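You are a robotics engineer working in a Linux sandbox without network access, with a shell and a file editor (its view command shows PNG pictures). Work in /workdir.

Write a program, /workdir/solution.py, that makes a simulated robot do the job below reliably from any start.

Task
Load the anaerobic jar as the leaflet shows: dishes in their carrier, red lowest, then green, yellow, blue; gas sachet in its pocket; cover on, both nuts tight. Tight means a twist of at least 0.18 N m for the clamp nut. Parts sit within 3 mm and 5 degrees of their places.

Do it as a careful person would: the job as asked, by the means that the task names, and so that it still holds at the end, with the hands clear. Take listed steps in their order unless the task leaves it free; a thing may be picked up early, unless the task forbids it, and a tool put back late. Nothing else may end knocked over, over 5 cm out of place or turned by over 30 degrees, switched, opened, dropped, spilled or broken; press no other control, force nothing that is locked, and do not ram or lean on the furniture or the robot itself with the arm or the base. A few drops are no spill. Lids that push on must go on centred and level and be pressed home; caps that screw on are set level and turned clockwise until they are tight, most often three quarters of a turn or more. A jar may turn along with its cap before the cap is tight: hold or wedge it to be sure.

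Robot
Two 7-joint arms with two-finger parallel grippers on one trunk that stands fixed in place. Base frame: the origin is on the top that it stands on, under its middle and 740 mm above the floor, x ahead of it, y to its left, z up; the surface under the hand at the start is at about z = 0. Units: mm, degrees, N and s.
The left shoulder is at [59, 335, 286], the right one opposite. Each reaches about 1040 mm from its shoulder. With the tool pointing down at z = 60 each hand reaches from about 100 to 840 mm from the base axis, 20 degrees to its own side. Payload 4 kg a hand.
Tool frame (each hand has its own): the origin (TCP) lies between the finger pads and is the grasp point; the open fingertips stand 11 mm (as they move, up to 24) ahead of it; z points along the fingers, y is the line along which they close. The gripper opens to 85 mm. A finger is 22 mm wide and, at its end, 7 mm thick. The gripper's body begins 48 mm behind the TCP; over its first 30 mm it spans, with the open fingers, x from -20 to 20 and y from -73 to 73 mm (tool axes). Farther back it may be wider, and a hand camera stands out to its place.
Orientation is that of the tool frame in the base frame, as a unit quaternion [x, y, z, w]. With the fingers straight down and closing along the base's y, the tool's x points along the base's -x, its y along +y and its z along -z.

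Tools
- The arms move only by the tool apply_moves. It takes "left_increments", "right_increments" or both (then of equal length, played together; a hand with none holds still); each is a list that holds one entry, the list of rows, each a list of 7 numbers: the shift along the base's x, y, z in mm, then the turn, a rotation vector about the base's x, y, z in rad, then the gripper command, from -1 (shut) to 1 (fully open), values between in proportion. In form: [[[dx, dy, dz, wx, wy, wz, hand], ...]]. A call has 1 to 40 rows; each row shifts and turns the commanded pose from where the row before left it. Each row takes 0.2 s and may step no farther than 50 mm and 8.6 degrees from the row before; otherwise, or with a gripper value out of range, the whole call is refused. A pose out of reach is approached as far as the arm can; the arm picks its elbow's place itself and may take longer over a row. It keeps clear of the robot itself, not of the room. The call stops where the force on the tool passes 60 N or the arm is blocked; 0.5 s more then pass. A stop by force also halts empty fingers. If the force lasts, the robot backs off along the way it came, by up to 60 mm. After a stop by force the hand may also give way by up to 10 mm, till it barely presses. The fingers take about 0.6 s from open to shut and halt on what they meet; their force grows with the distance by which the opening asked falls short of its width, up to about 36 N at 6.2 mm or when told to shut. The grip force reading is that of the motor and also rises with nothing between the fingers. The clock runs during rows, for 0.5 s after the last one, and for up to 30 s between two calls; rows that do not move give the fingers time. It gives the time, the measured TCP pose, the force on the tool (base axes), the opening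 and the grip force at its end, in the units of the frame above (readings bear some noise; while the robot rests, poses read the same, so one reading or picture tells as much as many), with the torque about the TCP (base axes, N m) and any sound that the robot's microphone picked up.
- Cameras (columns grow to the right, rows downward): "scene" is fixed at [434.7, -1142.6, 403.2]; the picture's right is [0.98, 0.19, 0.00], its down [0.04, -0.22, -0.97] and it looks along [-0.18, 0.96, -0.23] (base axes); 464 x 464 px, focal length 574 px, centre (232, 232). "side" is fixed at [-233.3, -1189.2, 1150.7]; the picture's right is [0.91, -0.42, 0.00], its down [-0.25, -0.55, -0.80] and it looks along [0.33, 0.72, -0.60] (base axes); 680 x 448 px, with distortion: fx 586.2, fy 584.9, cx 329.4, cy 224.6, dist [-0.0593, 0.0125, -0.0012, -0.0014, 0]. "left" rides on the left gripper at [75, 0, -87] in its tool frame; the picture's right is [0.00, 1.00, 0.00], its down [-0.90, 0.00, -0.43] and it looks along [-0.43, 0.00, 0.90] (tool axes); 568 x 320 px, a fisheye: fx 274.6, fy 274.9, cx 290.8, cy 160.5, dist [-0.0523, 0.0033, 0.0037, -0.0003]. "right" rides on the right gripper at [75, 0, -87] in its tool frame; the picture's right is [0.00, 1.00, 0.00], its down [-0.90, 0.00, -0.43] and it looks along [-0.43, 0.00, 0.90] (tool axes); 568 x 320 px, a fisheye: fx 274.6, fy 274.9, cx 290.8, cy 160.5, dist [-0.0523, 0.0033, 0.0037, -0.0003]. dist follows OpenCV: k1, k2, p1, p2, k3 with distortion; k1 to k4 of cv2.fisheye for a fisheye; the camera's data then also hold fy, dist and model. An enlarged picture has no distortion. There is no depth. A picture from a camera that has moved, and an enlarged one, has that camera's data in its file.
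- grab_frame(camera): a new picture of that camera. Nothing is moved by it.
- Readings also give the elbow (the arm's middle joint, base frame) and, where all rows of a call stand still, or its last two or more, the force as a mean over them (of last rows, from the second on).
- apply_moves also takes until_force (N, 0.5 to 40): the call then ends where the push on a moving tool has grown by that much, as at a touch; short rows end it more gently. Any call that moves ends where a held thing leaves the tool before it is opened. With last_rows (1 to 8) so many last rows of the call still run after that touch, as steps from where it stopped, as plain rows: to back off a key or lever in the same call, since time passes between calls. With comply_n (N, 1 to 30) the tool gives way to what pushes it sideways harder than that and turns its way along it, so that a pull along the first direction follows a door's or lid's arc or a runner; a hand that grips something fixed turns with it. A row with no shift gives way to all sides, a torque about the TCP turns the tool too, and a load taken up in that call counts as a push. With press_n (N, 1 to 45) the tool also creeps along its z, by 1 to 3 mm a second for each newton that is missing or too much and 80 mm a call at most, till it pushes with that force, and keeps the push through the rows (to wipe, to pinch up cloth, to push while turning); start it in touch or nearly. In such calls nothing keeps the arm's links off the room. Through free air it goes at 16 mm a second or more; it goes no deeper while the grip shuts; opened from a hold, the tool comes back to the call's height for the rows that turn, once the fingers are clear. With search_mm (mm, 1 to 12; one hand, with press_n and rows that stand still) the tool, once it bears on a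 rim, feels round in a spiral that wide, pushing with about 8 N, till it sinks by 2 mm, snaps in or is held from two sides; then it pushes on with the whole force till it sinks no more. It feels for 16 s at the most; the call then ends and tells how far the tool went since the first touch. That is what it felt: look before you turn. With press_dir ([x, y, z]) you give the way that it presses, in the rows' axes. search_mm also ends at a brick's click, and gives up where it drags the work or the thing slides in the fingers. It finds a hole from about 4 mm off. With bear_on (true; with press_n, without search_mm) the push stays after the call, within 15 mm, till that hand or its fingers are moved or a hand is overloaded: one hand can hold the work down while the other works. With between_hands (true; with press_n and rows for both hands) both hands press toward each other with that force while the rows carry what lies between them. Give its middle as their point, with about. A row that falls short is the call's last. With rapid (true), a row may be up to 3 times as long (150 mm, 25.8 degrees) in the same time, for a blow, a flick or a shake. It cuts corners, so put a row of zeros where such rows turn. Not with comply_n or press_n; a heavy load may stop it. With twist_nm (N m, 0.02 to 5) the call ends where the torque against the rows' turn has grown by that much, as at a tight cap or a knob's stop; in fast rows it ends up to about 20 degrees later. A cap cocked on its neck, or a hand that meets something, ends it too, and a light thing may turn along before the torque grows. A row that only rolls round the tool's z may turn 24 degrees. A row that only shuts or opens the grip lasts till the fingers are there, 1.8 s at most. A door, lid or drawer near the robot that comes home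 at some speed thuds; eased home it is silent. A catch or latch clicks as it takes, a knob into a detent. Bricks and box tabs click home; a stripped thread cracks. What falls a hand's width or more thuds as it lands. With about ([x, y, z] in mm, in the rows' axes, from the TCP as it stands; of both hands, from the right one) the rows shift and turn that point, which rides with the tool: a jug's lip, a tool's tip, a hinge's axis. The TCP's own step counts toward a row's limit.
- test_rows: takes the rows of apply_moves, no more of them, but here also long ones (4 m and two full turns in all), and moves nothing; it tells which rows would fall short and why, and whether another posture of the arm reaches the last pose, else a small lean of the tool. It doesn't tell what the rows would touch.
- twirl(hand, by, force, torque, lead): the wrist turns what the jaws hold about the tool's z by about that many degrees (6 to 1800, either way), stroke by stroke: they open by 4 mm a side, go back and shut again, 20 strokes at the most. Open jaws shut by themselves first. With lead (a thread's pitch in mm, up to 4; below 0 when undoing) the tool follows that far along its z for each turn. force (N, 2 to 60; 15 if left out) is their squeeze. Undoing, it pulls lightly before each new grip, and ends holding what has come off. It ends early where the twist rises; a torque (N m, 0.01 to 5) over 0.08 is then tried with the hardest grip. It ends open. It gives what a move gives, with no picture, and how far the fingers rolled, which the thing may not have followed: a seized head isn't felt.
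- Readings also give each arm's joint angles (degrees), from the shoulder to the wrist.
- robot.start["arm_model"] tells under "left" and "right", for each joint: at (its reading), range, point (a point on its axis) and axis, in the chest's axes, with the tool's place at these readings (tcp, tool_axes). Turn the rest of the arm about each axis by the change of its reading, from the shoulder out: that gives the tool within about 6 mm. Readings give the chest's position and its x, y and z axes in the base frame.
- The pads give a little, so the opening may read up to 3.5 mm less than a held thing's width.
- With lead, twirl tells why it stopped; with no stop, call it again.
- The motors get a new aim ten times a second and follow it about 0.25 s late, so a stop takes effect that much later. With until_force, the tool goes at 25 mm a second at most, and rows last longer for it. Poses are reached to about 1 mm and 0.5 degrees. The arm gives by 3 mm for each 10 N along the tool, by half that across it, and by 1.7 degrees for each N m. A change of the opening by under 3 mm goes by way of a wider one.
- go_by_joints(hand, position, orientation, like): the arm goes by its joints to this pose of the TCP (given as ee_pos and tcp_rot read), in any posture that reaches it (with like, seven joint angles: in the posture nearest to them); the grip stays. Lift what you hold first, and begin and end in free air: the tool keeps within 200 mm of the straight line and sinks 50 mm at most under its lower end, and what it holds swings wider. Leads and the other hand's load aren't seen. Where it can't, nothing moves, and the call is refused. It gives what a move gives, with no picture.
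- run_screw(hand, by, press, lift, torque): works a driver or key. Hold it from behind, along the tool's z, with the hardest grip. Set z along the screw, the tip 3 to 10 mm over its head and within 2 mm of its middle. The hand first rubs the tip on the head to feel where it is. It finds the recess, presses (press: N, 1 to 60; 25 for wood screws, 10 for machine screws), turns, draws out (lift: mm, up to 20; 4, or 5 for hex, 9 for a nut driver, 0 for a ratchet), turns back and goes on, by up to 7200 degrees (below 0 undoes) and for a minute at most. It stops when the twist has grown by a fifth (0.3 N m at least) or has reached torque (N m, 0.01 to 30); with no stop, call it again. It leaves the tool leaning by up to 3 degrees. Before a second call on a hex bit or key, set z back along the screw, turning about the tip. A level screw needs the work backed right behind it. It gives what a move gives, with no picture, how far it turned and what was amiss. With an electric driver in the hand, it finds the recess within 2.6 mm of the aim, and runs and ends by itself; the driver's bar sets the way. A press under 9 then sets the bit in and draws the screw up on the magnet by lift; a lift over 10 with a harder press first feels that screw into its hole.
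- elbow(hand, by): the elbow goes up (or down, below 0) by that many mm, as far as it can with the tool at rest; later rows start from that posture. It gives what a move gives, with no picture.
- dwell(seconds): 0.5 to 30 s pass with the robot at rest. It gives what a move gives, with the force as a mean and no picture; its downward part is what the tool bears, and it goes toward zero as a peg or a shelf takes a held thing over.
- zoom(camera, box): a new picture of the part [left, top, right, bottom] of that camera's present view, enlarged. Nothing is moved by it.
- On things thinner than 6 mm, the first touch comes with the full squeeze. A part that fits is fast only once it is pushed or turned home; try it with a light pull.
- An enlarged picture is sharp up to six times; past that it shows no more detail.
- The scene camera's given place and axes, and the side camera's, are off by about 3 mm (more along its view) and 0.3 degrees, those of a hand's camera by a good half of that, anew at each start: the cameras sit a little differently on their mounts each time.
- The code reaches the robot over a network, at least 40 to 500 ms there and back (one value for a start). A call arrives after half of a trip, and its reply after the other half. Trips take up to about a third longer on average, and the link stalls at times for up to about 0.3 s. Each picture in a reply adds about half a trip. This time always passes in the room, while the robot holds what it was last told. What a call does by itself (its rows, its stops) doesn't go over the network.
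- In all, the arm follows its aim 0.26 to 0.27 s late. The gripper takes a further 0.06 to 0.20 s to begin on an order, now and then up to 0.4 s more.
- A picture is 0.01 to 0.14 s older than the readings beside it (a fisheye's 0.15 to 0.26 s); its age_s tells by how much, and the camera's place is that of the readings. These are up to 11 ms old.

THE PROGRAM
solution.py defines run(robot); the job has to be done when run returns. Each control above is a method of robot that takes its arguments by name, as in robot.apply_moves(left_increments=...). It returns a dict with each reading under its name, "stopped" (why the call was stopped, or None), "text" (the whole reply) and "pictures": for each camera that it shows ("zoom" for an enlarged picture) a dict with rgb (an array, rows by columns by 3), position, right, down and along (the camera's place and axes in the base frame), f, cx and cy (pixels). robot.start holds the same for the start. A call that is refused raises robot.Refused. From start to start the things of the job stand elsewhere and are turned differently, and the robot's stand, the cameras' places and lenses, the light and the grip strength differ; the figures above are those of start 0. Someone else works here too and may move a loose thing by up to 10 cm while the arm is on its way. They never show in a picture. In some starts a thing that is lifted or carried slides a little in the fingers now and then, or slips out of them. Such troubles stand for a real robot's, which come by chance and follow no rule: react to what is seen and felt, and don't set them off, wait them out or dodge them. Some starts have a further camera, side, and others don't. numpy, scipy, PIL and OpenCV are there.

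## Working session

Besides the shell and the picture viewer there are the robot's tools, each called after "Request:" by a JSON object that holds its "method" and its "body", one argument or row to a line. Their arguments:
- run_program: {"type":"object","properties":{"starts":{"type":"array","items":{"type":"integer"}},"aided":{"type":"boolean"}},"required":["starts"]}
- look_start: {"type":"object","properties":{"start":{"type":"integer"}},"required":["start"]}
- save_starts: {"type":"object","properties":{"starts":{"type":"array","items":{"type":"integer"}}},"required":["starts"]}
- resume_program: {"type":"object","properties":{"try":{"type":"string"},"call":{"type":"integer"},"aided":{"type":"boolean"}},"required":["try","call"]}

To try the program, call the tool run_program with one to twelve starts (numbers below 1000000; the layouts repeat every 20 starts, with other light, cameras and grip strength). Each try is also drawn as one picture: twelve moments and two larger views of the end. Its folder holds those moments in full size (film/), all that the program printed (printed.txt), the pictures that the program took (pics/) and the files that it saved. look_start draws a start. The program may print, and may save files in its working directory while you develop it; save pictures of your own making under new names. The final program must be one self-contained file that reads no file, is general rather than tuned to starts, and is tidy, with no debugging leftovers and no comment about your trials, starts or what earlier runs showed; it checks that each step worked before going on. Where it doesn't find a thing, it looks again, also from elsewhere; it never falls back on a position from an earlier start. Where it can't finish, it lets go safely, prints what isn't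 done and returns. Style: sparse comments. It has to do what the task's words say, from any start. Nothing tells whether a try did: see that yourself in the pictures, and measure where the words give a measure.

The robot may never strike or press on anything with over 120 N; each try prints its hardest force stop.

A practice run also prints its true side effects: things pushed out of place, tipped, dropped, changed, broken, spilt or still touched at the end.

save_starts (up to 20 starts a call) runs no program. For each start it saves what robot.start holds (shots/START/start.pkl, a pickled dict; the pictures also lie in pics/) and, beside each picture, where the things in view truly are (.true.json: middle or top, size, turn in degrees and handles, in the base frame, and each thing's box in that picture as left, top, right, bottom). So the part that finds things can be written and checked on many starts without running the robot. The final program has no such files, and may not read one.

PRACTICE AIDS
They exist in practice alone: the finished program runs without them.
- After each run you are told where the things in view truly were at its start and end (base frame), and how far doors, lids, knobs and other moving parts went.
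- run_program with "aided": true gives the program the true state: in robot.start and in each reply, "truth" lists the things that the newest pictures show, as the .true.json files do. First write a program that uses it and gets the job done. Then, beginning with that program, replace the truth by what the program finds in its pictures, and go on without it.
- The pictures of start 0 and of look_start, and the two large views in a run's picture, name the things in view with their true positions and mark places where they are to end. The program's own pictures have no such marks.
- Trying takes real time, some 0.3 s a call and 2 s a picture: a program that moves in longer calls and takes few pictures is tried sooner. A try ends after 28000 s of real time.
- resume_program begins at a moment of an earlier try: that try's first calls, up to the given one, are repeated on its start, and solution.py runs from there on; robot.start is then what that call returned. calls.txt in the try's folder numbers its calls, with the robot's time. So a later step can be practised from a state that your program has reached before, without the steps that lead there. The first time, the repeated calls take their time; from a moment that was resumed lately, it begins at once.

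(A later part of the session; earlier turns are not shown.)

```bash
cd /workdir/dev; cat parts/70_job.py
```

```text
# ---------------------------------------------------------------- the job

PITCH, TIGHT, HOLD_DOWN = 1.0, 0.3, 15.0
MOST_TROUBLES, MOST_REPEATS = 16, 4


class Berth:
    """Where a part belongs: its seats in the receiver, and how far above them its guides begin."""

    def __init__(self, part, receiver, seats, grips, mouth, push):
        self.part, self.receiver, self.seats, self.grips, self.mouth, self.push = part, receiver, seats, grips, mouth, push


class Job(Hands):
    def __init__(self, robot):
        super().__init__(robot)
        scene = self.scene
        heights = [TRAY + DISH_HEIGHT * k for k in range(len(scene.dishes))]
        upright = [grip for grip in NUT.grips if grip.pitch == 0]
        self.berths = [
            *[Berth(dish, scene.carrier, [place(z=z)], DISH_GRIPS[:2], 65 - z, 5) for dish, z in zip(scene.dishes, heights)],
            Berth(scene.carrier, scene.jar, [place(0, SEAT_Y, JAR_FLOOR)], CARRIER.grips[:10], 7, 6),
            Berth(scene.sachet, scene.jar, [place(0, POCKET_Y, JAR_FLOOR)], SACHET.grips, 53, 8),
            Berth(scene.cover, scene.jar, [place(z=RIM)], COVER.grips, STUD_TOP - RIM, 12),
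            *[Berth(nut, scene.jar, [place(x, 0, NUT_SEAT) for x, _ in STUDS], upright, STUD_TOP - NUT_SEAT, 3)
              for nut in scene.nuts]]
        self.loose_nuts = list(scene.nuts)
        self.current = None

    # Taking up and setting down

    def close_on(self, move, part):
        """Brings the open fingers round the part, checking its place on the way, and shuts them."""
        arm, grip = move.arm, move.grip
        self.scene.note_place(part, move.source)
        arm.ask_opening(grip.width + (18 if part.holder is None else 12))
        self.travel(arm, raised(move.source @ grip.pose, 45))
        if not self.match(self.close_up(arm, part, 6), part, 6, 5, FLAT if part.holder in (None, self.scene.stand) else LEVEL):
            self.find(part, [arm], spread=8, turned=10, sides=2)
            self.travel(arm, raised(part.pose @ grip.pose, 45))
        if apart(part.pose, move.source) > 8:
            raise Trouble(f"the {part.name} has been moved")
        pose = part.pose @ grip.pose
        self.go(arm, [raised(pose, 25)], step=12)
        try:
            self.go(arm, [raised(pose, 5)], step=5, until_force=4)
            self.go(arm, [pose], step=2, until_force=4)
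            note("grip at", arm.pose, "err", arm.pose[:3, 3] - pose[:3, 3], turn_between(arm.pose, pose))  #dev
            arm.set_opening(0)
            note("closed", arm.opening, arm.reading("ft_force"), arm.reading("grasp_force"), arm.pose)  #dev
            if not grip.width - 5 < arm.opening < grip.width + 3:
                arm.set_opening(grip.width + 12)
                raise Trouble(f"the fingers did not close on the {part.name}")
        except Trouble:
            part.root().lost = True
            if part.failures:
                self.barred.append((arm, pose))
            raise
        part.grip = grip

    def pick(self, move, part):
        self.close_on(move, part)
        part.pass_to(move.arm)
        part.offset[1, 3] = inverse(move.grip.pose)[1, 3]
        part.seated = False
        self.go(move.arm, [raised(move.arm.pose, 12)], step=6)

    def measure_hold(self, arm, part):
        """Notes how the part lies in the fingers; returns whether the picture showed it."""
        view = self.close_up(arm, part, 8)
        edges = functools.partial(moved_edges, self.scene.shape(part), part.offset)
        starts = [shift([x, 0, z, 0, lean, 0]) for x, z, lean in
                  ((0, 0, 0), (0, 5, 0), (4, 2, 0), (-4, 2, 0), (0, 2, 7), (0, 2, -7), (0, 10, 0), (0, 2, 15), (0, 2, -15))]
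        best, share = arm.pose, 0.0
        for start in starts:
            pose, found = fit([view], edges, arm.pose @ start, FREE, (4.0, 3.0, 1.5, 0.8, 0.6),
                              stiffness=np.array([0.2, 0.2, 0.2, 3.0, 0.3, 0.3]))
            if found > share + 0.03:
                best, share = pose, found
            if share > 0.85:
                break
        keep(view, part, best @ part.offset, share)  #dev
        change = inverse(arm.pose) @ best  #dev
        note("in hand", part.name, "pic", view.index, "moved", change[:3, 3], turn_between(np.eye(4), change), "share", share)  #dev
        if share > 0.6:
            part.seen_at(best @ part.offset)
        return share > 0.6

    def lower(self, arm, part, goal, mouth, push):
        """Lets the held part down until it bears; returns its height over the goal, or None if nothing bore it."""
        pose = goal @ inverse(part.offset)
        stages = [(mouth + 8, 5, 3), (mouth + 2.5, 2, 3), (max(mouth - 6, 3), 1.5, push), (4, 4, push), (-6, 1, 3)]
        for height, step, force in stages:
            if height < arm.pose[2, 3] - pose[2, 3] - 1:
                stopped = arm.follow([raised(pose, height)], step=step, until_force=force)
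                self.check_load(arm)
                if height == mouth + 2.5 and not stopped and part.kind in (COVER, NUT):
                    arm.settle(raised(pose, height))
                note("  lower", height, "off", arm.pose[:3, 3] - pose[:3, 3], turn_between(arm.pose, pose), arm.reading("ft_force"), arm.opening)  #dev
                if stopped:
                    return arm.pose[2, 3] - pose[2, 3]
        return None

    def let_go(self, arm, part, holder):
        arm.set_opening(part.grip.width + 9)
        part.pass_to(holder)
        self.go(arm, [raised(arm.pose, 20)], step=8, until_force=6)

    def set_down(self, arm, part, spot, holder=None):
        self.travel(arm, raised(spot @ inverse(part.offset), 40))
        self.measure_hold(arm, part)
        left = self.lower(arm, part, spot, 0 if holder is None else 25, 3)
        if left is not None and left > 5:
            self.barred.append((arm, spot @ part.grip.pose))
            raise Trouble(f"something is in the way of the {part.name}")
        self.let_go(arm, part, holder)
        part.seen_at(spot)

    def put_aside(self, arm, part):
        """Sets the held part back on the bench, the sachet into its stand."""
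        if part is self.scene.sachet:
            spot = max(part.twins(raised(self.scene.stand.pose, SACHET_FOOT)),
                       key=lambda twin: arm.reach(twin @ inverse(part.offset)))
            return self.set_down(arm, part, spot, self.scene.stand)
        planner = Planner(self.scene, part, None, self.barred)
        move = planner.by_way_of(lambda spot: 1.0, [Move(1.0, arm, part.grip, part.pose)])
        if not move.arm:
            raise Trouble(f"there is no room for the {part.name}")
        return self.set_down(arm, part, move.goal)

    def shift_part(self, move, part):
        self.pick(move, part)
        self.set_down(move.arm, part, move.goal)

    # Placing

    def free_seats(self, berth):
        taken = [other.offset for other in self.scene.riders(berth.receiver)
                 if other.kind is berth.part.kind and other is not berth.part]
        return [seat for seat in berth.seats if all(apart(seat, offset) > 20 for offset in taken)]

    def ends(self, planner, berth):
        return [end for seat in self.free_seats(berth) for end in planner.ends(berth.receiver.pose @ seat, berth.grips)]

    def clear_carrier(self, berth):
        """Moves the carrier to where the hands can load it and lift it, if they cannot where it stands."""
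        carrier = self.scene.carrier
        planner = Planner(self.scene, carrier, self.scene.jar, self.barred)

        def loadable(spot):
            return max(planner.rated(arm, spot @ berth.seats[0] @ grip.pose, grip.width + 6, planner.loose)
                       for arm in self.arms for grip in berth.grips)

        if loadable(carrier.pose) < 0.45:
            ends = self.ends(planner, next(other for other in self.berths if other.part is carrier))
            move = planner.by_way_of(lambda spot: min(loadable(spot), max(0.3, planner.direct(spot, ends).score)))
            note("carrier first", loadable(carrier.pose), move.score, move.goal)  #dev
            if move.arm and loadable(move.goal) > loadable(carrier.pose) + 0.1:
                self.shift_part(move, carrier)

    def bring(self, berth):
        """Picks the part up in a grip that suits its seat, after moving it on the bench if none does."""
        part = berth.part
        for stops in range(3):
            planner = Planner(self.scene, part, berth.receiver, self.barred)
            ends = self.ends(planner, berth)
            move = planner.direct(part.pose, ends)
            note("plan", part.name, move.score, move.arm and (move.arm.side, move.grip.pitch))  #dev
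            if move.score < (0.4, 0.2, -2)[stops] and part is not self.scene.sachet:
                detour = planner.by_way_of(lambda spot: planner.direct(spot, ends).score)
                note("detour", detour.score, detour.arm and (detour.arm.side, detour.grip.pitch), detour.goal)  #dev
                if detour.arm and detour.score > move.score:
                    self.shift_part(detour, part)
                    continue
            if move.arm:
                return self.pick(move, part)
        raise Trouble(f"no grip takes the {part.name} to its place")

    def aim(self, arm, berth):
        """Measures the receiver; returns the seat, turned the way that suits the hand, and its pose."""
        part, receiver = berth.part, berth.receiver
        obstacles = self.scene.obstacles(arm, part, receiver) - [0, 0, 0, 3]

        def ease(seat):
            return rate(arm, receiver.pose @ seat @ inverse(part.offset), arm.opening + 6, obstacles)

        seat = max((twin for seat in self.free_seats(berth) for twin in part.twins(seat)), key=ease)
        self.find(receiver, [arm], receiver.pose @ seat @ inverse(part.offset), 12, 10)
        if ease(seat) <= 0:
            part.failures += 2
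            raise Trouble(f"this grip does not take the {part.name} to its place")
        return seat, receiver.pose @ seat

    def hover(self, arm, part, pose):
        """Brings the held part to the pose and makes up for how it lies in the fingers."""
        self.travel(arm, pose @ inverse(part.offset))
        if not self.measure_hold(arm, part) and not part.failures:
            raise Trouble(f"the {part.name} has shifted in the fingers")
        self.go(arm, [pose @ inverse(part.offset)], step=5)

    def insert(self, arm, berth):
        part, receiver = berth.part, berth.receiver
        seat, goal = self.aim(arm, berth)
        if receiver is self.scene.carrier:
            aside = goal @ place(0, -7)
            self.hover(arm, part, at_height(aside, 114))
            self.go(arm, [at_height(aside, 76) @ inverse(part.offset)], step=5, until_force=3)
        else:
            self.hover(arm, part, at_height(goal, CRUISE))
        left = self.lower(arm, part, goal, berth.mouth, berth.push)
        note("left", part.name, left)  #dev
        if left is None or left > 3.5:
            raise Trouble(f"the {part.name} did not come to its seat")
        self.let_go(arm, part, receiver)
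        part.offset = seat
        self.go(arm, [self.above(arm, arm.pose)], pause=2)

    def inspect(self, berth, arm=None):
        """Checks by a picture that the part sits on a seat, and marks it as seated or not."""
        part, receiver = berth.part, berth.receiver
        view = self.close_up(arm, receiver, 6) if arm else None
        if not (view and self.match(view, receiver, 4, 3, bare=True) and self.match(view, part, 4, 10)):
            arm, view = self.find(receiver, spread=8, turned=6)
            if not self.match(view, part, 6, 180):
                try:
                    self.find(part, spread=6)
                except Trouble:
                    self.write_off(part)
                    raise
        miss = min((inverse(seat) @ part.offset for seat in berth.seats), key=lambda pose: np.linalg.norm(pose[:3, 3]))
        note("seated", part.name, miss)  #dev
        part.seated = bool(np.linalg.norm(miss[:2, 3]) < 2.8 and abs(wrap(yaw_of(miss), part.kind.period)) < 4.5)
        if not part.seated:
            raise Trouble(f"the {part.name} does not sit right")

    # Nuts

    def stroke(self, arm, axis):
        """The yaw at which a clockwise stroke round the axis begins, and the stroke's length."""
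        middle = tool(*axis, NUT_SEAT + NUT_GRIP, -arm.roll(tool(*axis, NUT_SEAT + NUT_GRIP, 0)))
        obstacles = self.scene.obstacles(arm, self.scene.jar)
        rolls = np.arange(120, -121, -30)
        free = [rate(arm, middle @ place(yaw=-roll), NUT_OPENING, obstacles) > 0 for roll in rolls]
        runs = [[roll for roll, _ in run] for good, run in itertools.groupby(zip(rolls, free), lambda pair: pair[1]) if good]
        run = max(runs, key=len, default=[])
        if len(run) < 3:
            raise Trouble("the hand has no room to turn the nut")
        return yaw_of(middle) + run[0], float(run[0] - run[-1])

    def start_nut(self, arm, berth):
        """Sets the held nut on its stud and turns it until the thread holds it."""
        nut = berth.part
        stud = Part("stud", STUD)
        stud.holder, stud.offset = berth.receiver, self.aim(arm, berth)[0]
        self.find(stud, [arm], spread=2.5, turned=0, free=FLAT[:2], sides=2)
        goal = stud.pose
        yaw, length = self.stroke(arm, goal[:2, 3])
        goal = goal @ place(yaw=yaw - yaw_of(goal @ inverse(nut.offset)))
        self.hover(arm, nut, raised(goal, 32))
        left = self.lower(arm, nut, goal, berth.mouth, berth.push)
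        note("left", nut.name, left)  #dev
        if left is None or not 4 < left < berth.mouth - 0.4:
            raise Trouble(f"the {nut.name} did not find its stud")
        poses = [raised(goal, left - 1.5 * share) @ place(yaw=-length * share) @ inverse(nut.offset)
                 for share in np.linspace(0, 1, int(length / 8) + 1)[1:]]
        arm.follow(poses, twist_nm=0.12)
        note("first stroke", nut.pose, arm.reading("ft_force"), arm.reading("wrist_torque"))  #dev
        self.check_load(arm)
        self.let_go(arm, nut, berth.receiver)
        nut.seated, nut.failures = True, 0

    def look_at_nut(self, arm, nut):
        """Looks at a nut on its stud from just above; returns how far over its seat it is."""
        self.go(arm, [at_height(arm.pose, nut.pose[2, 3] + 65)], pause=2)
        if not self.match(self.close_up(arm, nut, 6), nut, 5, 15, LEVEL):
            try:
                self.find(nut, [arm], spread=6, free=LEVEL)
            except Trouble:
                self.find(self.scene.jar, spread=8, turned=6)
                self.write_off(nut)
                raise
        return nut.pose[2, 3] - NUT_SEAT

    def regrip(self, arm, nut, yaw):
        """Rolls the open hand back to this yaw and shuts it on the nut."""
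        pose = tool(*nut.pose[:2, 3], max(nut.pose[2, 3], NUT_SEAT) + NUT_GRIP, yaw)
        arm.ask_opening(NUT_OPENING)
        arm.spin(arm.roll(arm.pose) - arm.roll(pose), 23.5)
        arm.raise_elbow(130)
        self.go(arm, [pose], step=5, until_force=5)
        arm.set_opening(0)
        self.check_grip(arm, nut)

    def check_grip(self, arm, nut):
        if not 22 < arm.opening < 29:
            arm.set_opening(NUT_OPENING)
            raise Trouble(f"the fingers are not on the {nut.name}")

    def screw(self, arm, nut, by, step, limit):
        """Turns the gripped nut on; returns how far it went and whether the twist stopped it."""
        before = arm.roll(arm.pose)
        stopped = arm.spin(by, step, PITCH * by / 360, twist_nm=limit)
        turned = before - arm.roll(arm.pose)
        nut.seen_at(place(*nut.pose[:2, 3], nut.pose[2, 3] - PITCH * turned / 360, yaw_of(arm.pose) - 15))
        note("screw", round(nut.pose[2, 3] - NUT_SEAT, 1), "turned", round(turned), arm.pose, arm.opening, arm.reading("ft_force"), arm.reading("wrist_torque"))  #dev
        self.check_grip(arm, nut)
        return turned, bool(stopped)

    def run_down(self, arm, nut):
        """Spins a started nut down until it meets the cover."""
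        first, length = self.stroke(arm, nut.pose[:2, 3])
        stalls = 0
        while stalls < 3 and nut.pose[2, 3] > NUT_SEAT - 0.8:
            close = nut.pose[2, 3] < NUT_SEAT + 1.8
            self.regrip(arm, nut, first)
            _, stopped = self.screw(arm, nut, length, 12 if close else 23.5, 0.1)
            stalls += 3 if close and (stopped or arm.twist > 0.13) else stopped
            arm.set_opening(NUT_OPENING)
        nut.offset[2, 3] = max(nut.offset[2, 3], NUT_SEAT)
        self.go(arm, [raised(arm.pose, 25)], step=8)

    def hold_down(self, arm, pose):
        """Presses the shut fingers on the cover, so that the jar cannot turn along with a nut."""
        arm.ask_opening(0)
        self.glide(arm, raised(pose, 12))
        arm.follow([raised(pose, -4)], step=3, until_force=3)
        arm.play(arm.still(6), press_n=HOLD_DOWN, press_dir=[0, 0, -1], bear_on=True)
        note("hold", arm.pose, arm.pose[:3, 3] - pose[:3, 3], arm.reading("ft_force"))  #dev
        if arm.reading("ft_force")[2] < HOLD_DOWN / 2 or abs(arm.pose[2, 3] - pose[2, 3]) > 6:
            self.barred.append((arm, pose))
            raise Trouble("the hand does not bear on the cover")

    def tighten(self, arm, nut, first):
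        """Turns the nut on by small steps until it bears the twist at rest; returns by how many degrees."""
        total, most, limit = 0.0, 0.0, 600.0
        while total < limit and most < TIGHT:
            self.regrip(arm, nut, first)
            end = total + LAST_STROKE
            while total < min(end, limit) and most < TIGHT:
                by = 5.0 if most > 0.1 or total < 10 else 10.0
                self.screw(arm, nut, by, 3.5, 1.0)
                total, most = total + by, max(most, arm.twist)
                limit = min(limit, total + 120) if most > 0.15 else limit
            arm.set_opening(NUT_OPENING)
        if most < 0.8 * TIGHT:
            raise Trouble(f"the {nut.name} does not get tight")
        return total

    def finish_nut(self, nut):
        """Tightens the nut with the jar held; if it turned far, the other one has to be tried again."""
        self.current = nut
        self.find(self.scene.jar, spread=20, turned=15)
        arm, grip, helper, press = pair_hands(self.scene, nut, self.barred)
        note("pair", arm.side, grip, press)  #dev
        arm.ask_opening(NUT_OPENING)
        self.travel(arm, at_height(grip, nut.pose[2, 3] + 65))
        if self.look_at_nut(arm, nut) > 2.2 and nut.failures < 2:
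            nut.failures += 1
            return self.run_down(arm, nut)
        self.hold_down(helper, press)
        if not arm.can_follow(last_stroke(grip)):
            self.barred.append((arm, grip))
            raise Trouble("the hands are in each other's way")
        turned = self.tighten(arm, nut, yaw_of(last_stroke(grip)[0]))
        self.go(helper, [raised(helper.pose, 20)], step=8)
        self.rest(helper)
        height = self.look_at_nut(arm, nut)
        note("tight", nut.name, "turned", turned, "height", height)  #dev
        if height > 2.5:
            raise Trouble(f"the {nut.name} binds above its seat")
        self.loose_nuts = [other for other in self.scene.nuts if other is not nut and (turned > 30 or other in self.loose_nuts)]

    # The whole

    def advance(self):
        """Does the next thing that is left; returns False when nothing is."""
        scene = self.scene
        berth = next((berth for berth in self.berths if not berth.part.seated), None)
        nut = next((nut for nut in self.loose_nuts if nut.seated), None)
        if any(part.lost for part in scene.parts):
            self.take_stock()
        elif not all(arm.calibrated for arm in self.arms):
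            self.calibrate(max((arm for arm in self.arms if not arm.calibrated), key=lambda arm: apart(arm.pose, arm.rest)))
        elif berth:
            self.fill(berth)
        elif nut:
            self.finish_nut(nut)
        else:
            return False
        return True

    def fill(self, berth):
        part = self.current = berth.part
        if part.holder not in self.arms:
            if berth.receiver is self.scene.carrier:
                self.clear_carrier(berth)
            self.bring(berth)
        arm = part.holder
        if part.kind is NUT:
            self.start_nut(arm, berth)
            self.look_at_nut(arm, part)
            self.run_down(arm, part)
        else:
            self.insert(arm, berth)
            self.inspect(berth, arm)

    def recover(self):
        """Lifts the hands clear, and sets down a part that has failed too often in its grip."""
        for arm in self.arms:
            part = self.scene.held_by(arm)
            if self.above(arm, arm.pose)[2, 3] > arm.pose[2, 3] + 1:
                self.go(arm, [self.above(arm, arm.pose)], step=5, until_force=15)
            if part and part.failures >= 3 and part is not self.scene.sachet:
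                self.put_aside(arm, part)
                part.failures = 1

    def begin(self):
        for arm in self.arms:
            arm.follow([at_height(arm.pose, arm.rest[2, 3])])
        for arm in self.arms:
            try:
                arm.unwind()
            except Trouble:
                self.rest(arm)
            note("unwound", arm.pose, arm.reading("joint angles"))  #dev

    def end(self):
        for arm in self.arms:
            for _ in range(3):
                try:
                    self.recover()
                    if self.scene.held_by(arm):
                        self.put_aside(arm, self.scene.held_by(arm))
                    self.rest(arm)
                    break
                except Trouble as trouble:
                    print(f"While clearing away: {trouble}.")

    def work(self):
        troubles, steps = [], [self.begin]
        while len(troubles) < MOST_TROUBLES and troubles[-MOST_REPEATS:] != troubles[-1:] * MOST_REPEATS or not troubles:
            try:
                if steps:
                    steps.pop()()
                if not self.advance():
                    break
            except Trouble as trouble:
                print(f"Trying again: {trouble}.")
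                troubles, steps = [*troubles, str(trouble)], [self.recover]
                if self.current:
                    self.current.failures += 1
        self.end()
        return ([f"the {berth.part.name} is not in its place" for berth in self.berths if not berth.part.seated]
                + [f"the {nut.name} is not tight" for nut in self.loose_nuts])


def run(robot):
    undone = Job(robot).work()
    print(f"Not done: {'; '.join(undone)}." if undone else "The jar is loaded and closed.")
```

```bash
cd /workdir; tail -25 runs/019_start44/log.txt | cut -c1-260; ls runs/019_start44; tail -12 runs/019_start44/calls.txt | cut -c1-500
```

```text
[74 105s] match jar pic 20 [444.05, 70.03, -1.11, 176.36, 0.0] share 0.86 [0.86, 0.85, 0.26, 0.2] was [443.75, 68.98, 0.0, 176.38, 0.0]
[74 105s]     truth [444.0, 69.0, 69.0] 177.0 0 [0.0, 138.0]
[77 110s]    elbow left [58.39, 69.68, -16.3] -> [2.49, 2.33, -1.44] roll -25.53
[78 113s] left at [438.1, 59.5, 222.8, 60.1, 0.11] elbow off [21.0, 32.0, -4.0] y 256.3 roll -84
[79 113s] match jar pic 21 [444.75, 69.11, -1.45, 176.43, 0.0] share 0.91 [0.9, 0.9, 0.91, 0.61] was [444.05, 70.03, 0.0, 176.36, 0.0]
[79 113s]     truth [444.0, 69.0, 69.0] 177.0 0 [0.0, 138.0]
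[79 113s] calibrated left [0.19, 1.33, -1.41, 0.2, 0.1, 0.05] [444.16, 69.39, 0.0, 176.37, 0.0] 0.93
[84 124s] right at [431.6, 62.0, 221.0, 29.66, 0.26] elbow off [26.0, -26.0, -1.0] y -179.3 roll 163
[85 124s] match jar pic 22 [443.39, 68.15, 0.83, 176.48, 0.0] share 0.94 [0.94, 0.94, 0.94, 0.27] was [444.16, 69.39, 0.0, 176.37, 0.0]
[85 124s]     truth [444.0, 69.0, 69.0] 177.0 0 [0.0, 138.0]
[88 130s] right at [444.7, 82.2, 223.5, -90.16, 0.26] elbow off [-25.0, 23.0, -3.0] y -116.9 roll 43
[89 130s] match jar pic 23 [443.91, 70.59, 0.54, 176.64, 0.0] share 0.9 [0.9, 0.9, 0.58, 0.3] was [443.39, 68.15, 0.0, 176.48, 0.0]
[89 130s]     truth [444.0, 69.0, 69.0] 177.0 0 [0.0, 138.0]
[92 136s] right at [455.8, 62.3, 221.5, 149.87, 0.32] elbow off [-62.0, 76.0, -22.0] y -74.2 roll -75
[93 136s] match jar pic 24 [446.02, 68.96, 1.05, 176.68, 0.0] share 0.85 [0.85, 0.85, 0.85, 0.22] was [443.91, 70.59, 0.0, 176.64, 0.0]
[93 136s]     truth [444.0, 69.0, 69.0] 177.0 0 [0.0, 138.0]
[93 136s] calibrated right [-0.1, 1.76, 1.22, 0.21, 0.14, 0.07] [444.43, 69.29, 0.0, 176.59, 0.0] 0.95
[93 136s] plan red dish 0.85 ('right', 0)
[96 139s]    elbow right [-62.5, 76.6, -22.57] -> [-39.27, 44.6, -5.66] roll -74.58
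[98 146s] right at [341.4, 195.5, 176.7, -91.21, 0.16] elbow off [6.0, -52.0, 48.0] y -76.6 roll 29
Trying again: the right arm fell short.
[98 146s] plan red dish 0.51 ('right', 0)
[103 157s] right at [343.3, 197.0, 174.5, 98.03, 0.16] elbow off [-79.0, 1.0, 32.0] y -22.8 roll -151
Trying again: the right arm fell short.
Not done: the red dish is not in its place; the green dish is not in its place; the yellow dish is not in its place; the blue dish is not in its place; the carrier is not in its place; the sachet is not in its place; the cover is not in its place; the first nu
calls.txt
film
film.png
kept.pkl
log.txt
pics
printed.txt
solution.py
95 137.3 s test_rows
96 139.0 s elbow
97 143.2 s apply_moves
98 146.5 s apply_moves
99 146.7 s test_rows
100 147.0 s test_rows
101 150.2 s apply_moves
102 153.9 s apply_moves
103 156.7 s apply_moves
104 157.0 s test_rows
105 160.6 s apply_moves
106 164.7 s apply_moves
```

```bash
cd /workdir/dev; cat parts/50_plan.py; cat devrun.py caps.py build_dev.sh
```

```text
# ---------------------------------------------------------------- planning

CRUISE = 150.0


class Scene:
    """What stands where, and which poses of the hands keep clear of it."""

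    def __init__(self, arms):
        self.arms = arms
        self.jar, self.carrier = Part("jar", JAR), Part("carrier", CARRIER)
        self.sachet, self.stand, self.cover = Part("sachet", SACHET), Part("sachet stand", STAND), Part("cover", COVER)
        self.dishes = [Part(f"{colour} dish", kind) for colour, kind in DISHES.items()]
        self.nuts = [Part("first nut", NUT), Part("second nut", NUT)]
        self.parts = [self.jar, self.cover, *self.dishes, *self.nuts, self.carrier, self.stand, self.sachet]
        self.sachet.holder, self.sachet.offset, self.sachet.lost = self.stand, place(z=SACHET_FOOT), False
        self.surroundings = np.zeros((0, 3))

    def riders(self, part):
        return [other for other in self.parts if other.holder is part]

    def placed(self):
        """The parts that stand somewhere known and are in no hand."""
        return [part for part in self.parts if part.root().holder is None and part.root().offset is not None]

    def note_place(self, part, pose):
        if part.holder is self.stand:
            self.stand.offset = place(*pose[:2, 3], 0, yaw_of(pose))
        part.seen_at(pose)

    def signs(self, part):
        """How the part looks from afar with what lies on it, and how far that is raised."""
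        if part is self.stand:
            return SACHET.signs[:3 if self.riders(part) else 2], 0.0
        tops = [other for other in self.riders(part) if other is self.cover or other in self.dishes]
        return (tops[-1].kind.signs, tops[-1].offset[2, 3]) if tops else (part.kind.signs, 0.0)

    def held_by(self, arm):
        return next((part for part in self.parts if part.holder is arm), None)

    def shape(self, part, bare=False):
        """The edges that the part shows as things stand; bare leaves out those of the dishes in it."""
        stack = [dish for dish in self.dishes if dish.holder is part]
        if stack:
            def edges(eye):
                own = past_stack(carrier_edges(eye), stack[-1].offset[2, 3] + 12, eye)
                return own if bare else np.vstack([own, moved_edges(stack[-1].kind.edges, stack[-1].offset, eye)])
            return edges
        if part is self.jar and self.cover.holder is part:
            nuts = [nut for nut in self.nuts if nut.holder is part]
            ears = [x for x, _ in STUDS if all(nut.offset[0, 3] * x < 0 for nut in nuts)]

            def edges(eye):
                cover = moved_edges(functools.partial(cover_edges, ears=ears), place(z=RIM), eye)
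                return np.vstack([cover, *[moved_edges(nut_edges, nut.offset, eye)[::3] for nut in nuts]])
            return edges
        if part is self.sachet and isinstance(part.holder, Part):
            return functools.partial(sachet_edges, lowest=30 if part.holder is self.stand else 60)
        return part.kind.edges

    def obstacles(self, arm=None, without=None, close=None):
        """Points, each with the margin to keep from it; the hand may come right up to the part called close."""
        groups = [(self.surroundings, 12.0)]
        for part in self.placed():
            if not (without and part.rides_on(without)):
                groups.append((carry(part.pose, part.kind.solid), 1.0 if close and part.rides_on(close) else 6.0))
        for other in self.arms:
            if arm and other is not arm:
                groups.append((carry(other.rest, np.vstack([box_points(*box, 30) for box in hand_boxes(60)])), 35.0))
        return np.vstack([np.column_stack([points, np.full(len(points), margin)]) for points, margin in groups])


def clearance(pose, opening, obstacles, load=None):
    """The least room round the hand and its load, beyond the margins."""
    local = (obstacles[:, :3] - pose[:3, 3]) @ pose[:3, :3]
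    near = np.hypot(local[:, 0], local[:, 1]) < 165
    boxes = hand_boxes(opening)
    if load:
        points = carry(load.offset, load.kind.solid)
        boxes.append((points.min(0), points.max(0)))
    low, high = np.array(boxes).transpose(1, 0, 2)[:, :, None]
    outside = np.maximum(np.maximum(low - local[near], local[near] - high), 0)
    return float(np.min(np.linalg.norm(outside, axis=2) - obstacles[near, 3], initial=25.0))


def rate(arm, pose, opening, obstacles, load=None):
    """How good a working pose is, up to 1; at 0 or below it cannot be used."""
    reach = min(arm.reach(pose), arm.reach(at_height(pose, max(pose[2, 3], CRUISE + 30))))
    if reach <= 0:
        return -1.0
    room = clearance(pose, opening, obstacles, load)
    return 0.2 + 0.65 * reach + 0.15 * ramp(room, 0, 15) if room > 0 else -1.0


def is_barred(arm, pose, barred):
    return any(arm is other and apart(pose, bad) < 15 and np.linalg.norm(turn_between(pose, bad)) < 10 for other, bad in barred)


def last_stroke(middle):
    """The first, middle and last pose that a tightening stroke may take."""
    return [middle @ place(yaw=way * (LAST_STROKE / 2 + 5)) for way in (-1, 0, 1)]


def pair_hands(scene, nut, barred):
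    """The arm that turns the nut and its pose mid-stroke; the arm that holds the cover down and its pose."""
    obstacles, cover = scene.obstacles(close=scene.jar), scene.cover.pose
    spots = [spot for spot in arc(50, COVER_PLATE, spacing=26)[:, :3] if apart(cover @ place(*spot), nut.pose) > 95]
    presses = [cover @ Grip(spot, yaw, pitch, 0).pose for spot in spots for yaw in range(0, 360, 30) for pitch in (-20, -35)]
    grips = [tool(*nut.pose[:2, 3], NUT_SEAT + NUT_GRIP, yaw) for yaw in range(0, 360, 30)]
    best, score = None, 0.0
    for arm, helper in itertools.permutations(scene.arms):
        holds = [(rate(helper, raised(press, 3), 0, obstacles), press, cKDTree(helper.skeleton(press)))
                 for press in presses if not is_barred(helper, press, barred)]
        for grip in (grip for grip in grips if not is_barred(arm, grip, barred)):
            stroke = last_stroke(grip)
            ease = min(rate(arm, pose, NUT_OPENING, obstacles) for pose in stroke)
            body = np.vstack([arm.skeleton(pose) for pose in stroke])
            for hold, press, other in (entry for entry in holds if min(ease, entry[0]) > 0):
                gap = ramp(other.query(body)[0].min(), 135, 190)
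                worth = min(ease, hold, gap) + 0.1 * (ease + hold + gap)
                if worth > score and gap > 0:
                    best, score = (arm, grip, helper, press), worth
                    pair_hands.info = np.round([ease, hold, gap], 2)  #dev
    if best is None:
        raise Trouble(f"the hands have no room to tighten the {nut.name}")
    note("pair_hands", pair_hands.info)  #dev
    return best


class Move:
    def __init__(self, score, arm=None, grip=None, source=None, goal=None):
        self.score, self.arm, self.grip, self.source, self.goal = score, arm, grip, source, goal


class Planner:
    """Chooses the arm and the grip for a move, and a stop on the bench where no single grip does it."""

    def __init__(self, scene, part, receiver=None, barred=()):
        self.scene, self.part, self.barred = scene, part, barred
        self.loose = {arm: scene.obstacles(arm, part, part.holder) for arm in scene.arms}
        self.tight = {arm: scene.obstacles(arm, part, receiver) for arm in scene.arms}
        self.known = {}

    def rated(self, arm, pose, opening, obstacles):
        if is_barred(arm, pose, self.barred):
            return -1.0
        key = (arm.side, opening, obstacles is self.loose, *np.round(pose[:3].ravel(), 2))
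            self.known[key] = rate(arm, pose, opening, obstacles[arm])

    def takes(self, source, grips):
        for arm, grip, twin in itertools.product(self.scene.arms, grips, self.part.twins(source)):
            score = self.rated(arm, twin @ grip.pose, grip.width + 18, self.loose)
            if score > 0:
                yield Move(score, arm, grip, twin)

    def ends(self, goal, grips):
        """The arms and grips that can set the part down at the goal."""
        options = [Move(self.rated(arm, goal @ grip.pose, grip.width + 6, self.tight), arm, grip, goal=goal)
                   for arm in self.scene.arms for grip in grips]
        return [option for option in options if option.score > 0]

    def direct(self, source, ends):
        moves = [Move(-1.0)]
        for end, twin in itertools.product(ends, self.part.twins(source)):
            score = self.rated(end.arm, twin @ end.grip.pose, end.grip.width + 18, self.loose)
            if score > 0:
                worth = min(score, end.score) + 0.1 * (score + end.score - 2) - end.grip.cost
                moves.append(Move(worth, end.arm, end.grip, twin, end.goal))
        return max(moves, key=lambda move: move.score)

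    def free_spots(self, near):
        obstacles = self.scene.obstacles(without=self.part)
        spots = box_points((160, -300, 0), (560, 400, 0), 20)[:, :2]
        room = cKDTree(obstacles[:, :2]).query(spots)[0] - self.part.kind.radius
        worth = np.minimum(room, 70) - np.linalg.norm(spots - near[:2, 3], axis=1) / 15
        chosen = []
        for k in np.argsort(-worth):
            if room[k] > 25 and all(np.linalg.norm(spots[k] - other) > 55 for other in chosen):
                chosen.append(spots[k])
        return chosen[:16]

    def by_way_of(self, onward, takes=None):
        """The best move to a free spot, given how well things go on from there."""
        source = self.part.pose
        takes = takes or sorted(self.takes(source, self.part.kind.grips), key=lambda move: move.grip.cost - move.score)
        takes = [move for arm in self.scene.arms for move in [take for take in takes if take.arm is arm][:4]]
        best = Move(-1.0)
        for (x, y), yaw in itertools.product(self.free_spots(source), range(0, self.part.kind.period, 30)):
            spot = place(x, y, 0, yaw)
            ahead = onward(spot)
            for take in takes if ahead > best.score else ():
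                there = self.rated(take.arm, spot @ take.grip.pose, take.grip.width + 10, self.loose)
                first = min(take.score, there) - take.grip.cost
                score = min(first, ahead) + 0.1 * (first + ahead - 2) - apart(spot, source) / 4000
                if min(there, ahead) > 0 and score > best.score:
                    best = Move(score, take.arm, take.grip, take.source, spot)
        return best


KEPT=[]
def keep(view,part,pose,share):
    import pickle
    KEPT.append(dict(index=view.index,name=part.name,mount=view.mount.copy(),tool=view.tool,prior=part.pose,pose=pose,share=share,clear=np.packbits(view.clear),held=isinstance(part.holder,Arm),holder=getattr(part.holder,'name',None)))
    pickle.dump(KEPT,open('kept.pkl','wb'))
    for t in note.link.reply.get('truth') or []:
        if part.name.split()[-1] in t['name'] and 'leaflet' not in t['name'] and np.linalg.norm(np.subtract(t['centre'],carry(pose,[0,0,part.kind.height/2])))<12:
            note('    truth',t['centre'],t['yaw'],t['tilt'],t['foot_top_z'])
_run=run
def run(robot):
    import sys,traceback
    out=sys.stdout; sys.stdout=open('log.txt','w',buffering=1); np.set_printoptions(suppress=True,linewidth=200)
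    try: _run(robot)
    except Exception: traceback.print_exc(file=sys.stdout)
    sys.stdout=out
    for l in open('log.txt'):
        if not l.startswith('['): print(l.rstrip()[:160])
MOST_TROUBLES,MOST_REPEATS=7,2
#!/bin/bash
cd /workdir/dev
cat parts/*.py devrun.py "$@" > ../solution.py
python3 -m py_compile ../solution.py
```

```bash
cd /workdir; cat runs/019_start44/printed.txt | cut -c1-600; ls runs/019_start44/pics | tail; ls runs/019_start44/film
```

```text
Trying again: the right arm fell short.
Trying again: the right arm fell short.
Not done: the red dish is not in its place; the green dish is not in its place; the yellow dish is not in its place; the blue dish is not in its place; the carr
091_zoom.json
091_zoom.png
097_zoom.json
097_zoom.png
104_zoom.json
104_zoom.png
109_zoom.json
109_zoom.png
114_zoom.json
114_zoom.png
00_0s.png
01_15s.png
02_26s.png
03_43s.png
04_56s.png
05_68s.png
06_80s.png
07_94s.png
08_105s.png
09_128s.png
10_146s.png
11_165s.png
```

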